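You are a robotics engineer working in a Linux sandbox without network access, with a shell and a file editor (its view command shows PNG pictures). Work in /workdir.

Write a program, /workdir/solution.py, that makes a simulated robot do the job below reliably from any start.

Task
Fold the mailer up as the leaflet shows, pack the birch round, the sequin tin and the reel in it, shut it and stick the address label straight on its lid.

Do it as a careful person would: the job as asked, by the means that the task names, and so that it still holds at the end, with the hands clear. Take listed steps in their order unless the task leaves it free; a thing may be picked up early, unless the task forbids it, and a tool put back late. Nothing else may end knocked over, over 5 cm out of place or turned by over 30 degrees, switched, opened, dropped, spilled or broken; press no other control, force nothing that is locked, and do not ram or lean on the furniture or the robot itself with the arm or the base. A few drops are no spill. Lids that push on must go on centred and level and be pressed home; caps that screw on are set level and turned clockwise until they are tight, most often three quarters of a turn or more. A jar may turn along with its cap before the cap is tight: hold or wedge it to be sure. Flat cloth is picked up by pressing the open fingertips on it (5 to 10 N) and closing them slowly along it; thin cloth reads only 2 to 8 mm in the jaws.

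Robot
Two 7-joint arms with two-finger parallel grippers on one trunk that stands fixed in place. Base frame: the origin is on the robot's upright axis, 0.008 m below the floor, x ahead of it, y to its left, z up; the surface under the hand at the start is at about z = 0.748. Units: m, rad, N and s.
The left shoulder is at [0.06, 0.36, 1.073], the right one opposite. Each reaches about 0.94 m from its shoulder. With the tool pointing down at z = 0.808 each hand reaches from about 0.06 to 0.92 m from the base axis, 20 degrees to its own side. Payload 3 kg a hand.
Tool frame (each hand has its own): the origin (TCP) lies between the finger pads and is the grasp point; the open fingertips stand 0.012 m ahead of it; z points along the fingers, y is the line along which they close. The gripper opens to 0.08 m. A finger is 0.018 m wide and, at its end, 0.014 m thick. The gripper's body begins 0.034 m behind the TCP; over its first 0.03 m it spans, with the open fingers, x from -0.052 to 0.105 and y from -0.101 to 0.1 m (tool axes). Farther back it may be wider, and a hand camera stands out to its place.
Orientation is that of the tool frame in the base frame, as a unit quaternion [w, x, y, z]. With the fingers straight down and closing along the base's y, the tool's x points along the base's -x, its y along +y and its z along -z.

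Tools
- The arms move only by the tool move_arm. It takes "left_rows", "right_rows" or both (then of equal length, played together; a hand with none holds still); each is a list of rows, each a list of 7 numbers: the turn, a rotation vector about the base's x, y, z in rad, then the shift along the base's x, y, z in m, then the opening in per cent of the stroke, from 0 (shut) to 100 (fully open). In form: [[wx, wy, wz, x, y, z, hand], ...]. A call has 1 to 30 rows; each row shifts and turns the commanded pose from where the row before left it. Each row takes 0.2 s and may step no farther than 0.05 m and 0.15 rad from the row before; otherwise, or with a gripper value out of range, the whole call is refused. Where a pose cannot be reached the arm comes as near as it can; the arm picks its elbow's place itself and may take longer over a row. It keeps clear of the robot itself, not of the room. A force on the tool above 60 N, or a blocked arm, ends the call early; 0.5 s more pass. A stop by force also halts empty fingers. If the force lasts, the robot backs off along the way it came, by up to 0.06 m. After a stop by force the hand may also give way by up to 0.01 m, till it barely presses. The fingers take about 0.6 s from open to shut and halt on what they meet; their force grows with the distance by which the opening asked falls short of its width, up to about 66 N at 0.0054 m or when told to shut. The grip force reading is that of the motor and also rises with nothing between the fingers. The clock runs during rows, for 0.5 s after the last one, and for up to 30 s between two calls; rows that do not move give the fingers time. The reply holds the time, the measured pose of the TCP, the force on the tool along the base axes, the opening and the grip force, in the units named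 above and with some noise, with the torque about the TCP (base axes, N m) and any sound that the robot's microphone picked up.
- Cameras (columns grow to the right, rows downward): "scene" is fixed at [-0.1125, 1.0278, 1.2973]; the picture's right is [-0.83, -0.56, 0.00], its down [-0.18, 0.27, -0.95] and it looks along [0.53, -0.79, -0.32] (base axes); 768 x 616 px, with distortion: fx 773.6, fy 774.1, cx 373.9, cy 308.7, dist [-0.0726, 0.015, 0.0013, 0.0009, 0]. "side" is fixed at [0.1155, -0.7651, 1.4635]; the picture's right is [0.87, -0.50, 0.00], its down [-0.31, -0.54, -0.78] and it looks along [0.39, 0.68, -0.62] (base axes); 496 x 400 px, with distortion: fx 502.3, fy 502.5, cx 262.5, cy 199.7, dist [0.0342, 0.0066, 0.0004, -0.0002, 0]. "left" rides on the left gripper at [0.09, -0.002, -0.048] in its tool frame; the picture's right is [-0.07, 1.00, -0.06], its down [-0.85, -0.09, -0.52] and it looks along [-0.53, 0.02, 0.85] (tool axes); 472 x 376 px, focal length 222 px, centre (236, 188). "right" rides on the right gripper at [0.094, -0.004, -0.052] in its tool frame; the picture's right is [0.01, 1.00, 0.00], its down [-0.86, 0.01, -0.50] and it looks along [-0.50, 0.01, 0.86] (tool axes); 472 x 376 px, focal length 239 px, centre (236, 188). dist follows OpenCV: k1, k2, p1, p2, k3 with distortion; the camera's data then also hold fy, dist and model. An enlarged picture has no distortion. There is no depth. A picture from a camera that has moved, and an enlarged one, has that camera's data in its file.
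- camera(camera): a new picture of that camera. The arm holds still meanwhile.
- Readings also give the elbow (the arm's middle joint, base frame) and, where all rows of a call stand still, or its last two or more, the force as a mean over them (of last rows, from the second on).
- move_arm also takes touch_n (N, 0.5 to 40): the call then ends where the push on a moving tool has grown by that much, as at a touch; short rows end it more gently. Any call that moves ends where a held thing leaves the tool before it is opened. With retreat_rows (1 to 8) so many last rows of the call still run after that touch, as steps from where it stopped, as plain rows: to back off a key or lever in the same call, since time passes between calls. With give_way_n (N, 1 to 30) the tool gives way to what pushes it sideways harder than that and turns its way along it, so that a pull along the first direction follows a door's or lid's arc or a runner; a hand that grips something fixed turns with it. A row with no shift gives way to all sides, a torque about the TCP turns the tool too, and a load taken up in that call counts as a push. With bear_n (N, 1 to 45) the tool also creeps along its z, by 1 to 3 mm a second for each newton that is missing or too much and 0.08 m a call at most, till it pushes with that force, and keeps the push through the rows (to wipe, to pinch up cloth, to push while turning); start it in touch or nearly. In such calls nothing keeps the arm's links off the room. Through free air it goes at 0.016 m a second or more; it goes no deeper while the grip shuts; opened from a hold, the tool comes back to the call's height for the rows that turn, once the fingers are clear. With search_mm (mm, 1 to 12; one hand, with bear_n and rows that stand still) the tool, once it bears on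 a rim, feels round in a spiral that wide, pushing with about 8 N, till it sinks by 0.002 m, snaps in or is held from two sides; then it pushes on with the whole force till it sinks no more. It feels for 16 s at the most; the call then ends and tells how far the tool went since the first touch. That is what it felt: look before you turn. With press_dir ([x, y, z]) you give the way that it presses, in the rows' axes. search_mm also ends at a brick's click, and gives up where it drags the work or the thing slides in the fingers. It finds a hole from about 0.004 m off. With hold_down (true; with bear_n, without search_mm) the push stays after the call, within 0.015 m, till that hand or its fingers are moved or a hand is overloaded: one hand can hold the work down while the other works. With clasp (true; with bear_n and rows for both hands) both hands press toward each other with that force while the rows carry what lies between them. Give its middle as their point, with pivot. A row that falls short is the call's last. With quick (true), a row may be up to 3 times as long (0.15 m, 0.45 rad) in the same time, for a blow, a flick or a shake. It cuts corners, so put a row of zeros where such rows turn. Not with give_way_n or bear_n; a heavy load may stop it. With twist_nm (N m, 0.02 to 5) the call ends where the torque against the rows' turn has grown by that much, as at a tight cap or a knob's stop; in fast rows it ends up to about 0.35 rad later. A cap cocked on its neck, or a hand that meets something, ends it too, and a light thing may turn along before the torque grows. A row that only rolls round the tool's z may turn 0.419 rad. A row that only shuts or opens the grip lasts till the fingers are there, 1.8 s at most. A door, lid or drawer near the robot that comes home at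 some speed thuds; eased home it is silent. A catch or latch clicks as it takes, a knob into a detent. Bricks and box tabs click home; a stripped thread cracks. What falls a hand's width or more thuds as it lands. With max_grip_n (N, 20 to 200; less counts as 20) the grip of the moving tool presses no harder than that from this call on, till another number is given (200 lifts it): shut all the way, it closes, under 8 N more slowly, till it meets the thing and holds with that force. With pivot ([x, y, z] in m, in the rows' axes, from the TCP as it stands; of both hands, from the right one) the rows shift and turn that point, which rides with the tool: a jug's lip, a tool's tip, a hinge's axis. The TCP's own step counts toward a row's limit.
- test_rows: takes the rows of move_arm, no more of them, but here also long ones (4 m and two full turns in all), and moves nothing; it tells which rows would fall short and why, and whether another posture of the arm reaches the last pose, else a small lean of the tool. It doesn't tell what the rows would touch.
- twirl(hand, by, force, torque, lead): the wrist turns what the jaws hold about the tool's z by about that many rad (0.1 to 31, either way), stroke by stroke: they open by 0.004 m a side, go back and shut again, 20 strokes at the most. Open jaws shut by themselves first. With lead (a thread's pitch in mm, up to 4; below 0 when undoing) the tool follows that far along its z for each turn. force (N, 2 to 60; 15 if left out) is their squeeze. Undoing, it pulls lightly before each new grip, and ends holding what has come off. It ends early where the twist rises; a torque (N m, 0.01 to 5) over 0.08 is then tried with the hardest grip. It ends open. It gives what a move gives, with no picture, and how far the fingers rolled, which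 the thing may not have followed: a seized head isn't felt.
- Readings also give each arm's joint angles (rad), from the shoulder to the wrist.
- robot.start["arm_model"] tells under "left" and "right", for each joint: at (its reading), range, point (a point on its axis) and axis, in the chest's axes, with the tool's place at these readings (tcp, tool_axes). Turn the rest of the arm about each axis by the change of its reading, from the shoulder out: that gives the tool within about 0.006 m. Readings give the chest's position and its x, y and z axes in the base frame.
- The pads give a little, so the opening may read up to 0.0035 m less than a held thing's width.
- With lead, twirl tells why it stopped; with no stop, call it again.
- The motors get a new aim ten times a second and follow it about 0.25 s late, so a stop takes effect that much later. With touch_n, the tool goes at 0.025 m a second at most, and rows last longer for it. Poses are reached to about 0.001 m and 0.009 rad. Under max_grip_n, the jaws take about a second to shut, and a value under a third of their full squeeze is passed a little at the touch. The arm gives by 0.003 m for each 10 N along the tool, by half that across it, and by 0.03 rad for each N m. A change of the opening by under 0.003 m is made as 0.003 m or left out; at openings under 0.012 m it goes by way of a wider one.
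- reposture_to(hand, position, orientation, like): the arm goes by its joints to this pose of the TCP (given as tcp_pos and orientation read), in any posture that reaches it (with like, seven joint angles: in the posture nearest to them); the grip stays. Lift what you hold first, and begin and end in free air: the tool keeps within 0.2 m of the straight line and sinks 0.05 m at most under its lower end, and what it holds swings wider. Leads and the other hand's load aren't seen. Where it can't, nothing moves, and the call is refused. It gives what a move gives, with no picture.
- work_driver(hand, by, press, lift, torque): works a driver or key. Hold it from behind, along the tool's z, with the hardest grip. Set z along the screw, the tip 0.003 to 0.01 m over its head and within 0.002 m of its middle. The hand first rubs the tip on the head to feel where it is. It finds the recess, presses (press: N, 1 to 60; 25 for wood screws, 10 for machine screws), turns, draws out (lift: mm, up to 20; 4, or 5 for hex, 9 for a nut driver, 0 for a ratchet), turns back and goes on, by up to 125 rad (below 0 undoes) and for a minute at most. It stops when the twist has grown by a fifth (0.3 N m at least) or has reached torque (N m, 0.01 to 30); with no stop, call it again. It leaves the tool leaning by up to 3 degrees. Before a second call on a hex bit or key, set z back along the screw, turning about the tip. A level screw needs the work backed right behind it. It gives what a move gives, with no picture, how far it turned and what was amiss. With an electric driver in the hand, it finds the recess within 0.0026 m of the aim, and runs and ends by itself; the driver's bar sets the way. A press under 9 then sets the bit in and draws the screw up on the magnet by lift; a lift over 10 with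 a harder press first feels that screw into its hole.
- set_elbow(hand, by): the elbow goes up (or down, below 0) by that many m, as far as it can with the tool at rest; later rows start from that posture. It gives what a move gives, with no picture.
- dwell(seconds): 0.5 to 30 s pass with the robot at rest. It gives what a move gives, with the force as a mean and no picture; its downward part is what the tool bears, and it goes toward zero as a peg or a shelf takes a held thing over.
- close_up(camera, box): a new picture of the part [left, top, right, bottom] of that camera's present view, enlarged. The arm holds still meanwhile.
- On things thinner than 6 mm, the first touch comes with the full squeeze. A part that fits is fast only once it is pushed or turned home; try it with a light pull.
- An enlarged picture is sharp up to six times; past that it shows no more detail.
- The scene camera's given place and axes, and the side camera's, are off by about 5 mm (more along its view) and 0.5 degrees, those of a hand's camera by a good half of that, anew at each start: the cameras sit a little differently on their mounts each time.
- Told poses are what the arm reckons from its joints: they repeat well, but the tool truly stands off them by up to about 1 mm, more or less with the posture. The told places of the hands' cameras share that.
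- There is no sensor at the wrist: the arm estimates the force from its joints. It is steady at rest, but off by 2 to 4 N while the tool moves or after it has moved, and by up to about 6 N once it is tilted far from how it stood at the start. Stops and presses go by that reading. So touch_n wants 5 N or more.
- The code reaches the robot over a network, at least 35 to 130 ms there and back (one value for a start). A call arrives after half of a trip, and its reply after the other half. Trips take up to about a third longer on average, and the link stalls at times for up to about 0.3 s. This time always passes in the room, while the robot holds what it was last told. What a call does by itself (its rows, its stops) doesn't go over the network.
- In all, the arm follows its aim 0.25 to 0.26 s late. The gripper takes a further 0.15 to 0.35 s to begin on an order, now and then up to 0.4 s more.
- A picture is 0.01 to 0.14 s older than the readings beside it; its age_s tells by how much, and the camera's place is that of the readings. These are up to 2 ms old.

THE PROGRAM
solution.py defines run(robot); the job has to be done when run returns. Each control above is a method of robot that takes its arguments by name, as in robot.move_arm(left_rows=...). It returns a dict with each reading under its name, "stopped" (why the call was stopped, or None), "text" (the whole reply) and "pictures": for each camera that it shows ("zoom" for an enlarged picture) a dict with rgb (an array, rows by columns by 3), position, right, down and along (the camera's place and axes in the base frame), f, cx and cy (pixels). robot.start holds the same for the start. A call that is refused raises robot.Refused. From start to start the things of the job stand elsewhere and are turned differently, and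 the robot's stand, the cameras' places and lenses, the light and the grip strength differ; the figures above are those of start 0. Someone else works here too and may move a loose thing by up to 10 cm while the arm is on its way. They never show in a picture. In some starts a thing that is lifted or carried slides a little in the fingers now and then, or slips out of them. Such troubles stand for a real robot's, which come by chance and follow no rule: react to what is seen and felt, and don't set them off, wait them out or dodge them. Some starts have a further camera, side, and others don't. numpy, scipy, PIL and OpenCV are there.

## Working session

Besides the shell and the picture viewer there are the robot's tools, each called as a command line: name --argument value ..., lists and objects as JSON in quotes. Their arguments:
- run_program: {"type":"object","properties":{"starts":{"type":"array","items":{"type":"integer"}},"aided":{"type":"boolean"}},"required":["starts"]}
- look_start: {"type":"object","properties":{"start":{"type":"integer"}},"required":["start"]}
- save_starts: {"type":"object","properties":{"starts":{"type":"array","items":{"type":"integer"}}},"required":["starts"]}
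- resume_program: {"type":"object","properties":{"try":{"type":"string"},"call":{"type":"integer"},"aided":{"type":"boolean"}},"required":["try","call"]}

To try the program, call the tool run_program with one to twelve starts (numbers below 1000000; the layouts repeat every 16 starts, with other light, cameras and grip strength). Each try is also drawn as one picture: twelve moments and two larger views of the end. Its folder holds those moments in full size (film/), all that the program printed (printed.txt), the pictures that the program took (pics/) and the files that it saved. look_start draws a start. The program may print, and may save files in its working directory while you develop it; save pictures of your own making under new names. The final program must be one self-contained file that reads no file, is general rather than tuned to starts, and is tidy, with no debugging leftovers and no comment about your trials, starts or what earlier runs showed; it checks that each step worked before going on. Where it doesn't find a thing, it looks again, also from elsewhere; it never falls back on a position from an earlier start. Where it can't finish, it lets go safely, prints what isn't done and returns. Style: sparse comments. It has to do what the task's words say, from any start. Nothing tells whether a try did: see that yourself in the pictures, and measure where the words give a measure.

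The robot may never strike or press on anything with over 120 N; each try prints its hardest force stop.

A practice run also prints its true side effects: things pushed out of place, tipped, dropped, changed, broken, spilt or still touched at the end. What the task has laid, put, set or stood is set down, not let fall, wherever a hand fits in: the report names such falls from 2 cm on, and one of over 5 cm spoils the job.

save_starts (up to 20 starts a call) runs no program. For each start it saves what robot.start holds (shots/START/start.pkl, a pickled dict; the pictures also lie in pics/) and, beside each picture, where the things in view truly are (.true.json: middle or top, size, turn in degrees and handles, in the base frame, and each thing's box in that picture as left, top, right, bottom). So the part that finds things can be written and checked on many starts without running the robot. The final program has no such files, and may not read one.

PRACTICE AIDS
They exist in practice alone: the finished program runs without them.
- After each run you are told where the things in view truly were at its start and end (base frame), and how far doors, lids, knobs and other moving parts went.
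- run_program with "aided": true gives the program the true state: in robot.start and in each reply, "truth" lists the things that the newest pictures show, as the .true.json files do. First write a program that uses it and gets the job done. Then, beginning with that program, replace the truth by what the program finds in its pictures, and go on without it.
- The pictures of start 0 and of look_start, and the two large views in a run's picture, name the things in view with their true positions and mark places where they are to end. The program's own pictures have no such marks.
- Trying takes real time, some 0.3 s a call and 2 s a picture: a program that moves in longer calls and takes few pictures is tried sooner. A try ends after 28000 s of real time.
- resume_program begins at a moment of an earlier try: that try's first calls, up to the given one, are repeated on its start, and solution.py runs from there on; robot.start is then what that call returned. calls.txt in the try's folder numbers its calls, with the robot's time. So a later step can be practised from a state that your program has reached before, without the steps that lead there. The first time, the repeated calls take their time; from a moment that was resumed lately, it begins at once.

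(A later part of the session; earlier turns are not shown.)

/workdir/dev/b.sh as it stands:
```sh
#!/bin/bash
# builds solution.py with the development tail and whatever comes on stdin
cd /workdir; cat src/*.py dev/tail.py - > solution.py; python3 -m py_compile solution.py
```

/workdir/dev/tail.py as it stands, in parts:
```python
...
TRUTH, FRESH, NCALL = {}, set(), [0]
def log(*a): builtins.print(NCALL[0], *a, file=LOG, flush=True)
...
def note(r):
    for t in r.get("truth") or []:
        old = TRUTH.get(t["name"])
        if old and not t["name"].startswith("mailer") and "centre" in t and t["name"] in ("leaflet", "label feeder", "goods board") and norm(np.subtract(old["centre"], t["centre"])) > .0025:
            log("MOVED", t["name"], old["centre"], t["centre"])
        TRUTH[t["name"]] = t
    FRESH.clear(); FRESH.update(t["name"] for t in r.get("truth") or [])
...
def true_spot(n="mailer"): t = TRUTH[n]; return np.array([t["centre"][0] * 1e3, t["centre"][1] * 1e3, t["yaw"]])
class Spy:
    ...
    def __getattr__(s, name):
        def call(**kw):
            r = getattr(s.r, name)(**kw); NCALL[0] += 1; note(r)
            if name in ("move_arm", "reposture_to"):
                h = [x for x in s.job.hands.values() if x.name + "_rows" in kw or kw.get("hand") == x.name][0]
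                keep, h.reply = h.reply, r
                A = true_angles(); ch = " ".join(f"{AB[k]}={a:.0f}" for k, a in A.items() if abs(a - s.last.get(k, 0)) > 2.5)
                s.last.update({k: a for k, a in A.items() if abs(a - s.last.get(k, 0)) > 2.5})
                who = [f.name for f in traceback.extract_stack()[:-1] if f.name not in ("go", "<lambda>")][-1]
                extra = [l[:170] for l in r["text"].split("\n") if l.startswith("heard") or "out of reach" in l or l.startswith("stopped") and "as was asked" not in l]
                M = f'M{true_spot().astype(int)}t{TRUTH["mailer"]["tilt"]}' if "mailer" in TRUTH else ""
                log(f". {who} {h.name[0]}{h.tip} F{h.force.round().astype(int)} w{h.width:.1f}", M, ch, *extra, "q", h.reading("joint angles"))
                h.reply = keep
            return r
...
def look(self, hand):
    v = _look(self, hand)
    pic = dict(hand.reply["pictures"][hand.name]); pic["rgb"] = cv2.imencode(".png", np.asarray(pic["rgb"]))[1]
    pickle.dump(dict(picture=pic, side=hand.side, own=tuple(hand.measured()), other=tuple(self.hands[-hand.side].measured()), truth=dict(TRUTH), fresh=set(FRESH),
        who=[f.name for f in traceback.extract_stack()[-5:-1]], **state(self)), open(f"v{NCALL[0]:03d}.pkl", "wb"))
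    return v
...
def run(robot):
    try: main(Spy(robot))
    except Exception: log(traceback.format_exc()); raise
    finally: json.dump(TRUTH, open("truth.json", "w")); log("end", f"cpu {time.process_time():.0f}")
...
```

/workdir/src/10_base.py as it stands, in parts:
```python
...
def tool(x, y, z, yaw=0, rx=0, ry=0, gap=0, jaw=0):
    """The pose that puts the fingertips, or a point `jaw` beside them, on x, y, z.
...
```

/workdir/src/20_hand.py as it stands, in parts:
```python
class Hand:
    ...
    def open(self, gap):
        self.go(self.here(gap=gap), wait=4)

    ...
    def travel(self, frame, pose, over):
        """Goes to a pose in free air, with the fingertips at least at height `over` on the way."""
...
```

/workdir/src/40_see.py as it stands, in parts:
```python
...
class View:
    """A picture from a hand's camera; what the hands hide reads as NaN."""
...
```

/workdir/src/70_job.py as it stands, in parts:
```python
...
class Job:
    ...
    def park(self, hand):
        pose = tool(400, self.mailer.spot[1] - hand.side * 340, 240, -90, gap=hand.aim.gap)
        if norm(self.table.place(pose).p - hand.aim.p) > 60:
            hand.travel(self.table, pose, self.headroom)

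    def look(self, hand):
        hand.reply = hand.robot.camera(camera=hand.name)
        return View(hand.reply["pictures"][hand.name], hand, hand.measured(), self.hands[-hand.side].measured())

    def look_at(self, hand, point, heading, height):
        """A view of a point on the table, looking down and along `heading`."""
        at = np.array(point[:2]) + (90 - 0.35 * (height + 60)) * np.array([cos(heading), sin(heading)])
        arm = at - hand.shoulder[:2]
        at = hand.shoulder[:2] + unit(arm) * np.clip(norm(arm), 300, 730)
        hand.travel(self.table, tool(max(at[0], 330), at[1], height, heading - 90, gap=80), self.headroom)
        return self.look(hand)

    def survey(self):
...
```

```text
truly, parts that move: mailer right lid wing turns from 90 (shut) to 0 (open) degrees: 0 at the start, 0 to 0 on the way, 0 at the end; mailer lid turns from 90 (shut) to 0 (open) degrees: -0 at the start, -0 to -0 on the way, -0 at the end; mailer right back ear turns from 90 (shut) to 0 (open) degrees: 0 at the start, 0 to 0 on the way, 0 at the end; mailer back wall turns from 90 (shut) to 0 (open) degrees: -0 at the start, -0 to -0 on the way, -0 at the end; mailer tuck flap turns from 90 (shut) to 0 (open) degrees: -0 at the start, -0 to -0 on the way, -0 at the end; mailer right outer wall turns from 90 (shut) to 0 (open) degrees: 0 at the start, 0 to 0 on the way, 0 at the end; mailer right wall top turns from 90 (shut) to 0 (open) degrees: 0 at the start, 0 to 0 on the way, 0 at the end; mailer left lid wing turns from 90 (shut) to 0 (open) degrees: 0 at the start, 0 to 0 on the way, 0 at the end
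Traceback (most recent call last):
  File "solution.py", line 1166, in run
    try: main(Spy(robot))
         ~~~~^^^^^^^^^^^^
  File "solution.py", line 1171, in main
    job = Job(robot); job.survey(); m = job.mailer
                      ~~~~~~~~~~^^
  File "solution.py", line 908, in survey
    views = [self.look_at(hand, (440, hand.aim.p[1]), 0, 330) for hand in self.hands.values()]
             ~~~~~~~~~~~~^^^^^^^^^^^^^^^^^^^^^^^^^^^^^^^^^^^^
  File "solution.py", line 904, in look_at
    return self.look(hand)
           ~~~~~~~~~^^^^^^
  File "solution.py", line 1154, in look
    v = _look(self, hand)
  File "solution.py", line 896, in look
    return View(hand.reply["pictures"][hand.name], hand, hand.measured(), self.hands[-hand.side].measured())
                                                         ~~~~~~~~~~~~~^^
  File "solution.py", line 128, in measured
    R = Rotation.from_quat(np.roll(self.reading("orientation"), -1)).as_matrix()
                                   ~~~~~~~~~~~~^^^^^^^^^^^^^^^
  File "solution.py", line 125, in reading
    return np.array(self.reply[f"{self.name}_{what}"], float)
                    ~~~~~~~~~~^^^^^^^^^^^^^^^^^^^^^^^
KeyError: 'left_orientation'

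start 5: the program crashed; ended at 1 s after 2 calls; force stops 0; side effects: none; picture: runs/053_start5/film.png
truly, at the start (base frame, m): mailer middle [0.522, 0.213, 0.751], turned -161.0 degrees; birch round middle [0.486, 0.455, 0.766], turned 70.0 degrees; mailer inside top [0.523, 0.209, 0.752], turned -161.0 degrees; sequin tin middle [0.566, 0.461, 0.766], turned 172.0 degrees; reel middle [0.631, 0.481, 0.766], turned 67.0 degrees; address label middle [0.646, -0.224, 0.824], turned -59.0 degrees; mailer right front ear middle [0.375, 0.263, 0.751], turned to -0.0 degrees (shut 90.0, open 0.0); mailer front wall middle [0.491, 0.303, 0.751], turned to 0.0 degrees (shut 90.0, open 0.0); mailer right back ear middle [0.436, 0.084, 0.751], turned to 0.0 degrees (shut 90.0, open 0.0); mailer right lid wing middle [0.476, -0.004, 0.751], turned to 0.0 degrees (shut 90.0, open 0.0); goods board middle [0.561, 0.479, 0.753], turned -79.0 degrees; mailer right wall top middle [0.36, 0.158, 0.751], turned to -0.0 degrees (shut 90.0, open 0.0); mailer right outer wall middle [0.396, 0.17, 0.751], turned to -0.0 degrees (shut 90.0, open 0.0); mailer right inner wall middle [0.325, 0.146, 0.751], turned to -0.0 degrees (shut 90.0, open 0.0); mailer left front ear middle [0.607, 0.342, 0.751], turned to -0.0 degrees (shut 90.0, open 0.0); mailer back wall middle [0.553, 0.121, 0.751], turned to -0.0 degrees (shut 90.0, open 0.0)
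truly, at the end (base frame, m): mailer middle [0.522, 0.213, 0.751], turned -161.0 degrees; birch round middle [0.486, 0.455, 0.766], turned 70.0 degrees; mailer inside top [0.523, 0.209, 0.752], turned -161.0 degrees; sequin tin middle [0.566, 0.461, 0.766], turned 172.0 degrees; reel middle [0.631, 0.481, 0.766], turned 67.0 degrees; address label middle [0.646, -0.224, 0.824], turned -59.0 degrees; mailer right back ear middle [0.436, 0.084, 0.751], turned to 0.0 degrees (shut 90.0, open 0.0); mailer right lid wing middle [0.476, -0.004, 0.751], turned to 0.0 degrees (shut 90.0, open 0.0); mailer right wall top middle [0.36, 0.158, 0.751], turned to -0.0 degrees (shut 90.0, open 0.0); mailer right outer wall middle [0.396, 0.17, 0.751], turned to -0.0 degrees (shut 90.0, open 0.0); mailer right inner wall middle [0.325, 0.146, 0.751], turned to -0.0 degrees (shut 90.0, open 0.0); mailer right front ear middle [0.375, 0.263, 0.751], turned to -0.0 degrees (shut 90.0, open 0.0); mailer front wall middle [0.491, 0.303, 0.751], turned to 0.0 degrees (shut 90.0, open 0.0); mailer back wall middle [0.553, 0.121, 0.751], turned to -0.0 degrees (shut 90.0, open 0.0); mailer lid middle [0.583, 0.032, 0.751], turned to 0.0 degrees (shut 90.0, open 0.0); goods board middle [0.561, 0.479, 0.753], turned -79.0 degrees
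truly, parts that move: mailer right front ear turns from 90 (shut) to 0 (open) degrees: -0 at the start, -0 to -0 on the way, -0 at the end; mailer front wall turns from 90 (shut) to 0 (open) degrees: 0 at the start, 0 to 0 on the way, 0 at the end; mailer right back ear turns from 90 (shut) to 0 (open) degrees: 0 at the start, 0 to 0 on the way, 0 at the end; mailer right lid wing turns from 90 (shut) to 0 (open) degrees: 0 at the start, 0 to 0 on the way, 0 at the end; mailer right wall top turns from 90 (shut) to 0 (open) degrees: -0 at the start, -0 to -0 on the way, -0 at the end; mailer right outer wall turns from 90 (shut) to 0 (open) degrees: -0 at the start, -0 to -0 on the way, -0 at the end; mailer right inner wall turns from 90 (shut) to 0 (open) degrees: -0 at the start, -0 to -0 on the way, -0 at the end; mailer left front ear turns from 90 (shut) to 0 (open) degrees: -0 at the start, -0 to -0 on the way, -0 at the end
Traceback (most recent call last):
  File "solution.py", line 1166, in run
    try: main(Spy(robot))
         ~~~~^^^^^^^^^^^^
  File "solution.py", line 1171, in main
    job = Job(robot); job.survey(); m = job.mailer
                      ~~~~~~~~~~^^
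  File "solution.py", line 908, in survey
    views = [self.look_at(hand, (440, hand.aim.p[1]), 0, 330) for hand in self.hands.values()]
             ~~~~~~~~~~~~^^^^^^^^^^^^^^^^^^^^^^^^^^^^^^^^^^^^
  File "solution.py", line 904, in look_at
    return self.look(hand)
           ~~~~~~~~~^^^^^^
  File "solution.py", line 1154, in look
    v = _look(self, hand)
  File "solution.py", line 896, in look
    return View(hand.reply["pictures"][hand.name], hand, hand.measured(), self.hands[-hand.side].measured())
                                                         ~~~~~~~~~~~~~^^
  File "solution.py", line 128, in measured
    R = Rotation.from_quat(np.roll(self.reading("orientation"), -1)).as_matrix()
                                   ~~~~~~~~~~~~^^^^^^^^^^^^^^^
  File "solution.py", line 125, in reading
    return np.array(self.reply[f"{self.name}_{what}"], float)
                    ~~~~~~~~~~^^^^^^^^^^^^^^^^^^^^^^^
KeyError: 'left_orientation'

start 6: the program crashed; ended at 2 s after 2 calls; force stops 0; side effects: none; picture: runs/053_start6/film.png
truly, at the start (base frame, m): mailer middle [0.595, -0.121, 0.747], turned -104.0 degrees; birch round middle [0.786, 0.267, 0.763], turned -108.0 degrees; mailer inside top [0.599, -0.122, 0.749], turned -104.0 degrees; sequin tin middle [0.804, 0.346, 0.763], turned 124.0 degrees; reel middle [0.776, 0.153, 0.763], turned -89.0 degrees; address label middle [0.594, -0.47, 0.821], turned -65.0 degrees; mailer right wall top middle [0.553, -0.287, 0.747], turned to 0.0 degrees (shut 90.0, open 0.0); mailer right inner wall middle [0.544, -0.323, 0.747], turned to 0.0 degrees (shut 90.0, open 0.0); mailer right outer wall middle [0.563, -0.25, 0.747], turned to 0.0 degrees (shut 90.0, open 0.0); mailer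 right front ear middle [0.473, -0.217, 0.747], turned to -0.0 degrees (shut 90.0, open 0.0); label feeder middle [0.618, -0.459, 0.783], turned -65.0 degrees; mailer right back ear middle [0.657, -0.263, 0.747], turned to 0.0 degrees (shut 90.0, open 0.0); mailer left inner wall middle [0.646, 0.081, 0.747], turned to 0.0 degrees (shut 90.0, open 0.0); mailer left wall top middle [0.637, 0.045, 0.747], turned to 0.0 degrees (shut 90.0, open 0.0); mailer left front ear middle [0.533, 0.021, 0.747], turned to -0.0 degrees (shut 90.0, open 0.0); mailer front wall middle [0.502, -0.098, 0.747], turned to 0.0 degrees (shut 90.0, open 0.0)
truly, at the end (base frame, m): mailer middle [0.595, -0.121, 0.747], turned -104.0 degrees; birch round middle [0.786, 0.267, 0.763], turned -108.0 degrees; mailer inside top [0.599, -0.122, 0.749], turned -104.0 degrees; sequin tin middle [0.804, 0.346, 0.763], turned 124.0 degrees; reel middle [0.776, 0.153, 0.763], turned -89.0 degrees; address label middle [0.594, -0.47, 0.821], turned -65.0 degrees; mailer right wall top middle [0.553, -0.287, 0.747], turned to 0.0 degrees (shut 90.0, open 0.0); mailer right inner wall middle [0.544, -0.323, 0.747], turned to 0.0 degrees (shut 90.0, open 0.0); mailer right outer wall middle [0.563, -0.25, 0.747], turned to 0.0 degrees (shut 90.0, open 0.0); mailer right front ear middle [0.473, -0.217, 0.747], turned to -0.0 degrees (shut 90.0, open 0.0); label feeder middle [0.618, -0.459, 0.783], turned -65.0 degrees; mailer right back ear middle [0.657, -0.263, 0.747], turned to 0.0 degrees (shut 90.0, open 0.0); mailer front wall middle [0.502, -0.098, 0.747], turned to 0.0 degrees (shut 90.0, open 0.0); mailer back wall middle [0.688, -0.145, 0.747], turned to -0.0 degrees (shut 90.0, open 0.0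); mailer right lid wing middle [0.753, -0.277, 0.747], turned to 0.0 degrees (shut 90.0, open 0.0); mailer left front ear middle [0.533, 0.021, 0.747], turned to -0.0 degrees (shut 90.0, open 0.0)
truly, parts that move: mailer right wall top turns from 90 (shut) to 0 (open) degrees: 0 at the start, 0 to 0 on the way, 0 at the end; mailer right inner wall turns from 90 (shut) to 0 (open) degrees: 0 at the start, 0 to 0 on the way, 0 at the end; mailer right outer wall turns from 90 (shut) to 0 (open) degrees: 0 at the start, 0 to 0 on the way, 0 at the end; mailer right front ear turns from 90 (shut) to 0 (open) degrees: -0 at the start, -0 to -0 on the way, -0 at the end; mailer right back ear turns from 90 (shut) to 0 (open) degrees: 0 at the start, 0 to 0 on the way, 0 at the end; mailer left inner wall turns from 90 (shut) to 0 (open) degrees: 0 at the start, 0 to 0 on the way, 0 at the end; mailer left wall top turns from 90 (shut) to 0 (open) degrees: 0 at the start, 0 to 0 on the way, 0 at the end; mailer left front ear turns from 90 (shut) to 0 (open) degrees: -0 at the start, -0 to -0 on the way, -0 at the end
Traceback (most recent call last):
  File "solution.py", line 1166, in run
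    try: main(Spy(robot))
         ~~~~^^^^^^^^^^^^
  File "solution.py", line 1171, in main
    job = Job(robot); job.survey(); m = job.mailer
                      ~~~~~~~~~~^^
  File "solution.py", line 908, in survey
    views = [self.look_at(hand, (440, hand.aim.p[1]), 0, 330) for hand in self.hands.values()]
             ~~~~~~~~~~~~^^^^^^^^^^^^^^^^^^^^^^^^^^^^^^^^^^^^
  File "solution.py", line 904, in look_at
    return self.look(hand)
           ~~~~~~~~~^^^^^^
  File "solution.py", line 1154, in look
    v = _look(self, hand)
  File "solution.py", line 896, in look
    return View(hand.reply["pictures"][hand.name], hand, hand.measured(), self.hands[-hand.side].measured())
                                                         ~~~~~~~~~~~~~^^
  File "solution.py", line 128, in measured
    R = Rotation.from_quat(np.roll(self.reading("orientation"), -1)).as_matrix()
                                   ~~~~~~~~~~~~^^^^^^^^^^^^^^^
  File "solution.py", line 125, in reading
    return np.array(self.reply[f"{self.name}_{what}"], float)
                    ~~~~~~~~~~^^^^^^^^^^^^^^^^^^^^^^^
KeyError: 'left_orientation'

start 7: the program crashed; ended at 2 s after 2 calls; force stops 0; side effects: none; picture: runs/053_start7/film.png
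truly, at the start (base frame, m): mailer middle [0.497, -0.277, 0.736], turned -68.0 degrees; birch round middle [0.638, 0.214, 0.751], turned -86.0 degrees; mailer inside top [0.501, -0.275, 0.737], turned -68.0 degrees; sequin tin middle [0.464, 0.173, 0.752], turned -57.0 degrees; reel middle [0.557, 0.194, 0.752], turned 77.0 degrees; address label middle [0.413, -0.544, 0.81], turned -115.0 degrees; goods board middle [0.572, 0.185, 0.739], turned 100.0 degrees; mailer left inner wall middle [0.42, -0.083, 0.736], turned to 0.0 degrees (shut 90.0, open 0.0); mailer left wall top middle [0.434, -0.118, 0.736], turned to 0.0 degrees (shut 90.0, open 0.0); mailer left back ear middle [0.54, -0.128, 0.736], turned to 0.0 degrees (shut 90.0, open 0.0); mailer right front ear middle [0.454, -0.426, 0.736], turned to -0.0 degrees (shut 90.0, open 0.0); mailer front wall middle [0.408, -0.312, 0.736], turned to 0.0 degrees (shut 90.0, open 0.0); mailer left outer wall middle [0.448, -0.153, 0.736], turned to 0.0 degrees (shut 90.0, open 0.0); mailer right outer wall middle [0.546, -0.401, 0.736], turned to 0.0 degrees (shut 90.0, open 0.0); mailer left lid wing middle [0.633, -0.102, 0.736], turned to 0.0 degrees (shut 90.0, open 0.0); mailer right wall top middle [0.56, -0.436, 0.736], turned to 0.0 degrees (shut 90.0, open 0.0)
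truly, at the end (base frame, m): mailer middle [0.497, -0.277, 0.736], turned -68.0 degrees; birch round middle [0.638, 0.214, 0.751], turned -86.0 degrees; mailer inside top [0.501, -0.275, 0.737], turned -68.0 degrees; sequin tin middle [0.464, 0.173, 0.752], turned -57.0 degrees; reel middle [0.557, 0.194, 0.752], turned 77.0 degrees; address label middle [0.413, -0.544, 0.81], turned -115.0 degrees; mailer right front ear middle [0.454, -0.426, 0.736], turned to -0.0 degrees (shut 90.0, open 0.0); mailer front wall middle [0.408, -0.312, 0.736], turned to 0.0 degrees (shut 90.0, open 0.0); mailer right outer wall middle [0.546, -0.401, 0.736], turned to 0.0 degrees (shut 90.0, open 0.0); mailer right wall top middle [0.56, -0.436, 0.736], turned to 0.0 degrees (shut 90.0, open 0.0); label feeder middle [0.437, -0.555, 0.772], turned -115.0 degrees; mailer right inner wall middle [0.573, -0.47, 0.736], turned to 0.0 degrees (shut 90.0, open 0.0); mailer right back ear middle [0.63, -0.356, 0.736], turned to 0.0 degrees (shut 90.0, open 0.0); mailer back wall middle [0.586, -0.242, 0.736], turned to -0.0 degrees (shut 90.0, open 0.0); mailer left front ear middle [0.364, -0.198, 0.736], turned to -0.0 degrees (shut 90.0, open 0.0); mailer left inner wall middle [0.42, -0.083, 0.736], turned to 0.0 degrees (shut 90.0, open 0.0)
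truly, parts that move: mailer left inner wall turns from 90 (shut) to 0 (open) degrees: 0 at the start, 0 to 0 on the way, 0 at the end; mailer left wall top turns from 90 (shut) to 0 (open) degrees: 0 at the start, 0 to 0 on the way, 0 at the end; mailer left back ear turns from 90 (shut) to 0 (open) degrees: 0 at the start, 0 to 0 on the way, 0 at the end; mailer right front ear turns from 90 (shut) to 0 (open) degrees: -0 at the start, -0 to -0 on the way, -0 at the end; mailer front wall turns from 90 (shut) to 0 (open) degrees: 0 at the start, 0 to 0 on the way, 0 at the end; mailer left outer wall turns from 90 (shut) to 0 (open) degrees: 0 at the start, 0 to 0 on the way, 0 at the end; mailer right outer wall turns from 90 (shut) to 0 (open) degrees: 0 at the start, 0 to 0 on the way, 0 at the end; mailer left lid wing turns from 90 (shut) to 0 (open) degrees: 0 at the start, 0 to 0 on the way, 0 at the end
Traceback (most recent call last):
  File "solution.py", line 1166, in run
    try: main(Spy(robot))
         ~~~~^^^^^^^^^^^^
  File "solution.py", line 1171, in main
    job = Job(robot); job.survey(); m = job.mailer
                      ~~~~~~~~~~^^
  File "solution.py", line 908, in survey
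    views = [self.look_at(hand, (440, hand.aim.p[1]), 0, 330) for hand in self.hands.values()]
             ~~~~~~~~~~~~^^^^^^^^^^^^^^^^^^^^^^^^^^^^^^^^^^^^
  File "solution.py", line 904, in look_at
    return self.look(hand)
           ~~~~~~~~~^^^^^^
  File "solution.py", line 1154, in look
    v = _look(self, hand)
  File "solution.py", line 896, in look
    return View(hand.reply["pictures"][hand.name], hand, hand.measured(), self.hands[-hand.side].measured())
                                                         ~~~~~~~~~~~~~^^
  File "solution.py", line 128, in measured
    R = Rotation.from_quat(np.roll(self.reading("orientation"), -1)).as_matrix()
                                   ~~~~~~~~~~~~^^^^^^^^^^^^^^^
  File "solution.py", line 125, in reading
    return np.array(self.reply[f"{self.name}_{what}"], float)
                    ~~~~~~~~~~^^^^^^^^^^^^^^^^^^^^^^^
KeyError: 'left_orientation'
```

```bash
cd /workdir; rm -rf runs/053_*; python3 - <<'EOF'
p='src/70_job.py'; s=open(p).read()
s=s.replace('''        hand.reply = hand.robot.camera(camera=hand.name)
        return View(hand.reply["pictures"][hand.name], hand,''','''        picture = hand.robot.camera(camera=hand.name)["pictures"][hand.name]
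        return View(picture, hand,''')
open(p,'w').write(s)
p='dev/tail.py'; s=open(p).read()
s=s.replace('dict(hand.reply["pictures"][hand.name])','dict(hand.robot.reply["pictures"][hand.name])').replace("NCALL[0] += 1; note(r)","NCALL[0] += 1; note(r); s.reply = r")
s=s.replace("except Exception: log(traceback.format_exc()); raise","except Exception as e: log(traceback.format_exc()); raise SystemExit(repr(e)[:100])")
open(p,'w').write(s)
EOF
cat > dev/m_survey.py <<'EOF'
def main(robot):
    job = Job(robot); job.survey(); m = job.mailer
    log("RESULT", m.spot, m.z, true_spot(), TRUTH["mailer"]["foot_top_z"], [h.mount for h in job.hands.values()])
    L, R = job.hands[-1], job.hands[1]
    R.travel(job.table, tool(620, m.spot[1], 230, -90, ry=-20, gap=80), 230); job.look(R)
    job.park(R)
    for h, n in ((L, "sequin tin"), (R, "address label")):
        for heading, height in ((0, 260), (h.side * 70, 190)):
            job.look_at(h, true_spot(n), heading, height)
EOF
dev/b.sh < dev/m_survey.py
```

```text
(no output)
```

run_program --starts '[7]' --aided true

```text
start 7: the program ran to its end; ended at 42 s after 29 calls; force stops 0; side effects: none; picture: runs/054_start7/film.png
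truly, at the start (base frame, m): mailer middle [0.497, -0.277, 0.736], turned -68.0 degrees; birch round middle [0.638, 0.214, 0.751], turned -86.0 degrees; mailer inside top [0.501, -0.275, 0.737], turned -68.0 degrees; sequin tin middle [0.464, 0.173, 0.752], turned -57.0 degrees; reel middle [0.557, 0.194, 0.752], turned 77.0 degrees; address label middle [0.413, -0.544, 0.81], turned -115.0 degrees; goods board middle [0.572, 0.185, 0.739], turned 100.0 degrees; mailer left inner wall middle [0.42, -0.083, 0.736], turned to 0.0 degrees (shut 90.0, open 0.0); mailer left wall top middle [0.434, -0.118, 0.736], turned to 0.0 degrees (shut 90.0, open 0.0); mailer left back ear middle [0.54, -0.128, 0.736], turned to 0.0 degrees (shut 90.0, open 0.0); mailer right front ear middle [0.454, -0.426, 0.736], turned to -0.0 degrees (shut 90.0, open 0.0); mailer front wall middle [0.408, -0.312, 0.736], turned to 0.0 degrees (shut 90.0, open 0.0); mailer left outer wall middle [0.448, -0.153, 0.736], turned to 0.0 degrees (shut 90.0, open 0.0); mailer right outer wall middle [0.546, -0.401, 0.736], turned to 0.0 degrees (shut 90.0, open 0.0); mailer left lid wing middle [0.633, -0.102, 0.736], turned to 0.0 degrees (shut 90.0, open 0.0); mailer right wall top middle [0.56, -0.436, 0.736], turned to 0.0 degrees (shut 90.0, open 0.0)
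truly, at the end (base frame, m): mailer middle [0.497, -0.277, 0.736], turned -68.0 degrees; birch round middle [0.638, 0.214, 0.751], turned -86.0 degrees; mailer inside top [0.501, -0.275, 0.737], turned -68.0 degrees; sequin tin middle [0.464, 0.173, 0.752], turned -57.0 degrees; reel middle [0.557, 0.194, 0.752], turned 77.0 degrees; address label middle [0.413, -0.544, 0.81], turned -115.0 degrees; label feeder middle [0.437, -0.555, 0.772], turned -115.0 degrees; goods board middle [0.572, 0.185, 0.739], turned 100.0 degrees; mailer right front ear middle [0.454, -0.426, 0.736], turned to -0.0 degrees (shut 90.0, open 0.0); mailer right inner wall middle [0.573, -0.47, 0.736], turned to 0.0 degrees (shut 90.0, open 0.0); mailer right wall top middle [0.56, -0.436, 0.736], turned to 0.0 degrees (shut 90.0, open 0.0); mailer right outer wall middle [0.546, -0.401, 0.736], turned to 0.0 degrees (shut 90.0, open 0.0); mailer front wall middle [0.408, -0.312, 0.736], turned to 0.0 degrees (shut 90.0, open 0.0); mailer left inner wall middle [0.42, -0.083, 0.736], turned to 0.0 degrees (shut 90.0, open 0.0); mailer right back ear middle [0.63, -0.356, 0.736], turned to 0.0 degrees (shut 90.0, open 0.0); mailer left wall top middle [0.434, -0.118, 0.736], turned to 0.0 degrees (shut 90.0, open 0.0)
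truly, parts that move: mailer left inner wall turns from 90 (shut) to 0 (open) degrees: 0 at the start, 0 to 0 on the way, 0 at the end; mailer left wall top turns from 90 (shut) to 0 (open) degrees: 0 at the start, 0 to 0 on the way, 0 at the end; mailer left back ear turns from 90 (shut) to 0 (open) degrees: 0 at the start, 0 to 0 on the way, 0 at the end; mailer right front ear turns from 90 (shut) to 0 (open) degrees: -0 at the start, -0 to -0 on the way, -0 at the end; mailer front wall turns from 90 (shut) to 0 (open) degrees: 0 at the start, 0 to 0 on the way, 0 at the end; mailer left outer wall turns from 90 (shut) to 0 (open) degrees: 0 at the start, 0 to 0 on the way, 0 at the end; mailer right outer wall turns from 90 (shut) to 0 (open) degrees: 0 at the start, 0 to 0 on the way, 0 at the end; mailer left lid wing turns from 90 (shut) to 0 (open) degrees: 0 at the start, 0 to 0 on the way, 0 at the end
```

```bash
cd /workdir; cat $(ls -d runs/* | sort -V | tail -1)/log.txt | cut -c1-260
```

```text
1 . travel l[393.3  69.4 330.2] F[ 0 -1  1] w80.0 M[ 497 -277  -68]t0  q [ 0.5 -0.3  0.2  2.4  0.1  1.1  0.7]
3 . travel r[ 393.8 -362.3  329.8] F[0 2 0] w80.0 M[ 497 -277  -68]t0  q [-0.  -0.7  0.   2.7  0.   1.2 -0. ]
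5 . travel r[ 399.6 -615.6  240.5] F[0 2 2] w80.0 M[ 497 -277  -68]t0  q [-0.2 -0.3 -0.4  2.6 -0.2  0.8 -0.5]
6 . travel l[ 508.3 -216.2  270. ] F[-1  0  0] w80.0 M[ 497 -277  -68]t0  q [ 0.7  0.6  0.2  1.3 -0.1  1.2  1.9]
8 . travel l[ 520.6 -206.4  240.6] F[ 0 -1  1] w80.0 M[ 497 -277  -68]t0  q [ 0.6  0.7  0.4  1.3 -0.3  1.2  0.7]
10 . travel l[ 533.6 -193.9  239.5] F[0 0 1] w80.0 M[ 497 -277  -68]t0  q [ 0.4  0.7  0.6  1.3 -0.4  1.2 -0.7]
12 . travel l[400.8  65.  239.2] F[-1 -1  0] w80.0 M[ 497 -277  -68]t0  q [ 0.2 -0.2  0.5  2.5  0.1  0.8  0.6]
13 . travel r[ 548.8 -227.1  269.6] F[2 3 1] w80.0 M[ 497 -277  -68]t0  q [ 0.  -0.1  0.2  2.3  0.   0.9  1.1]
15 . travel r[ 551.  -253.9  239.9] F[0 2 0] w80.0 M[ 497 -277  -68]t0  q [ 0.1 -0.   0.2  2.3  0.   0.9 -0.1]
17 . travel r[ 567.4 -262.9  239.7] F[0 2 0] w80.0 M[ 497 -277  -68]t0  q [ 0.1  0.   0.1  2.3 -0.   0.9 -1.6]
18 RESULT [ 496.6 -275.6  -68.4] 733.8390605593527 [ 497. -277.  -68.] [0.734, 0.737] [array([1. , 2.1, 1.7, 0.1, 0.4, 0.1]), array([ 0.2,  0.4, -2.2,  0.1, -0. , -0.1])]
19 . travel r[ 620.5 -275.5  230. ] F[2 1 1] w80.0 M[ 497 -277  -68]t0  q [ 0.1  0.1  0.1  2.4 -0.1  0.3  0.3]
21 . travel r[ 400.1 -615.8  240.9] F[1 1 1] w80.0 M[ 497 -277  -68]t0  q [-0.3 -0.3 -0.4  2.6 -0.1  0.8 -0.6]
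22 . travel l[442.  173.2 260. ] F[-1  0  0] w80.0 M[ 497 -277  -68]t0  q [ 0.1 -0.3  0.3  2.6  0.1  0.9  0.4]
24 . travel l[464.7 170.1 189.4] F[ 0 -1  0] w80.0 M[ 497 -277  -68]t0  q [ 0.2 -0.1  0.2  2.6  0.   0.7 -0.8]
26 . travel r[ 390.6 -543.6  260.4] F[0 2 0] w80.0 M[ 497 -277  -68]t0  q [-0.3 -0.4 -0.2  2.7 -0.1  0.9 -0.4]
28 . travel r[ 414.1 -541.7  190. ] F[1 0 0] w80.0 M[ 497 -277  -68]t0  q [-0.  -0.2 -0.5  2.7 -0.2  0.7 -1.6]
29 end cpu 2
```

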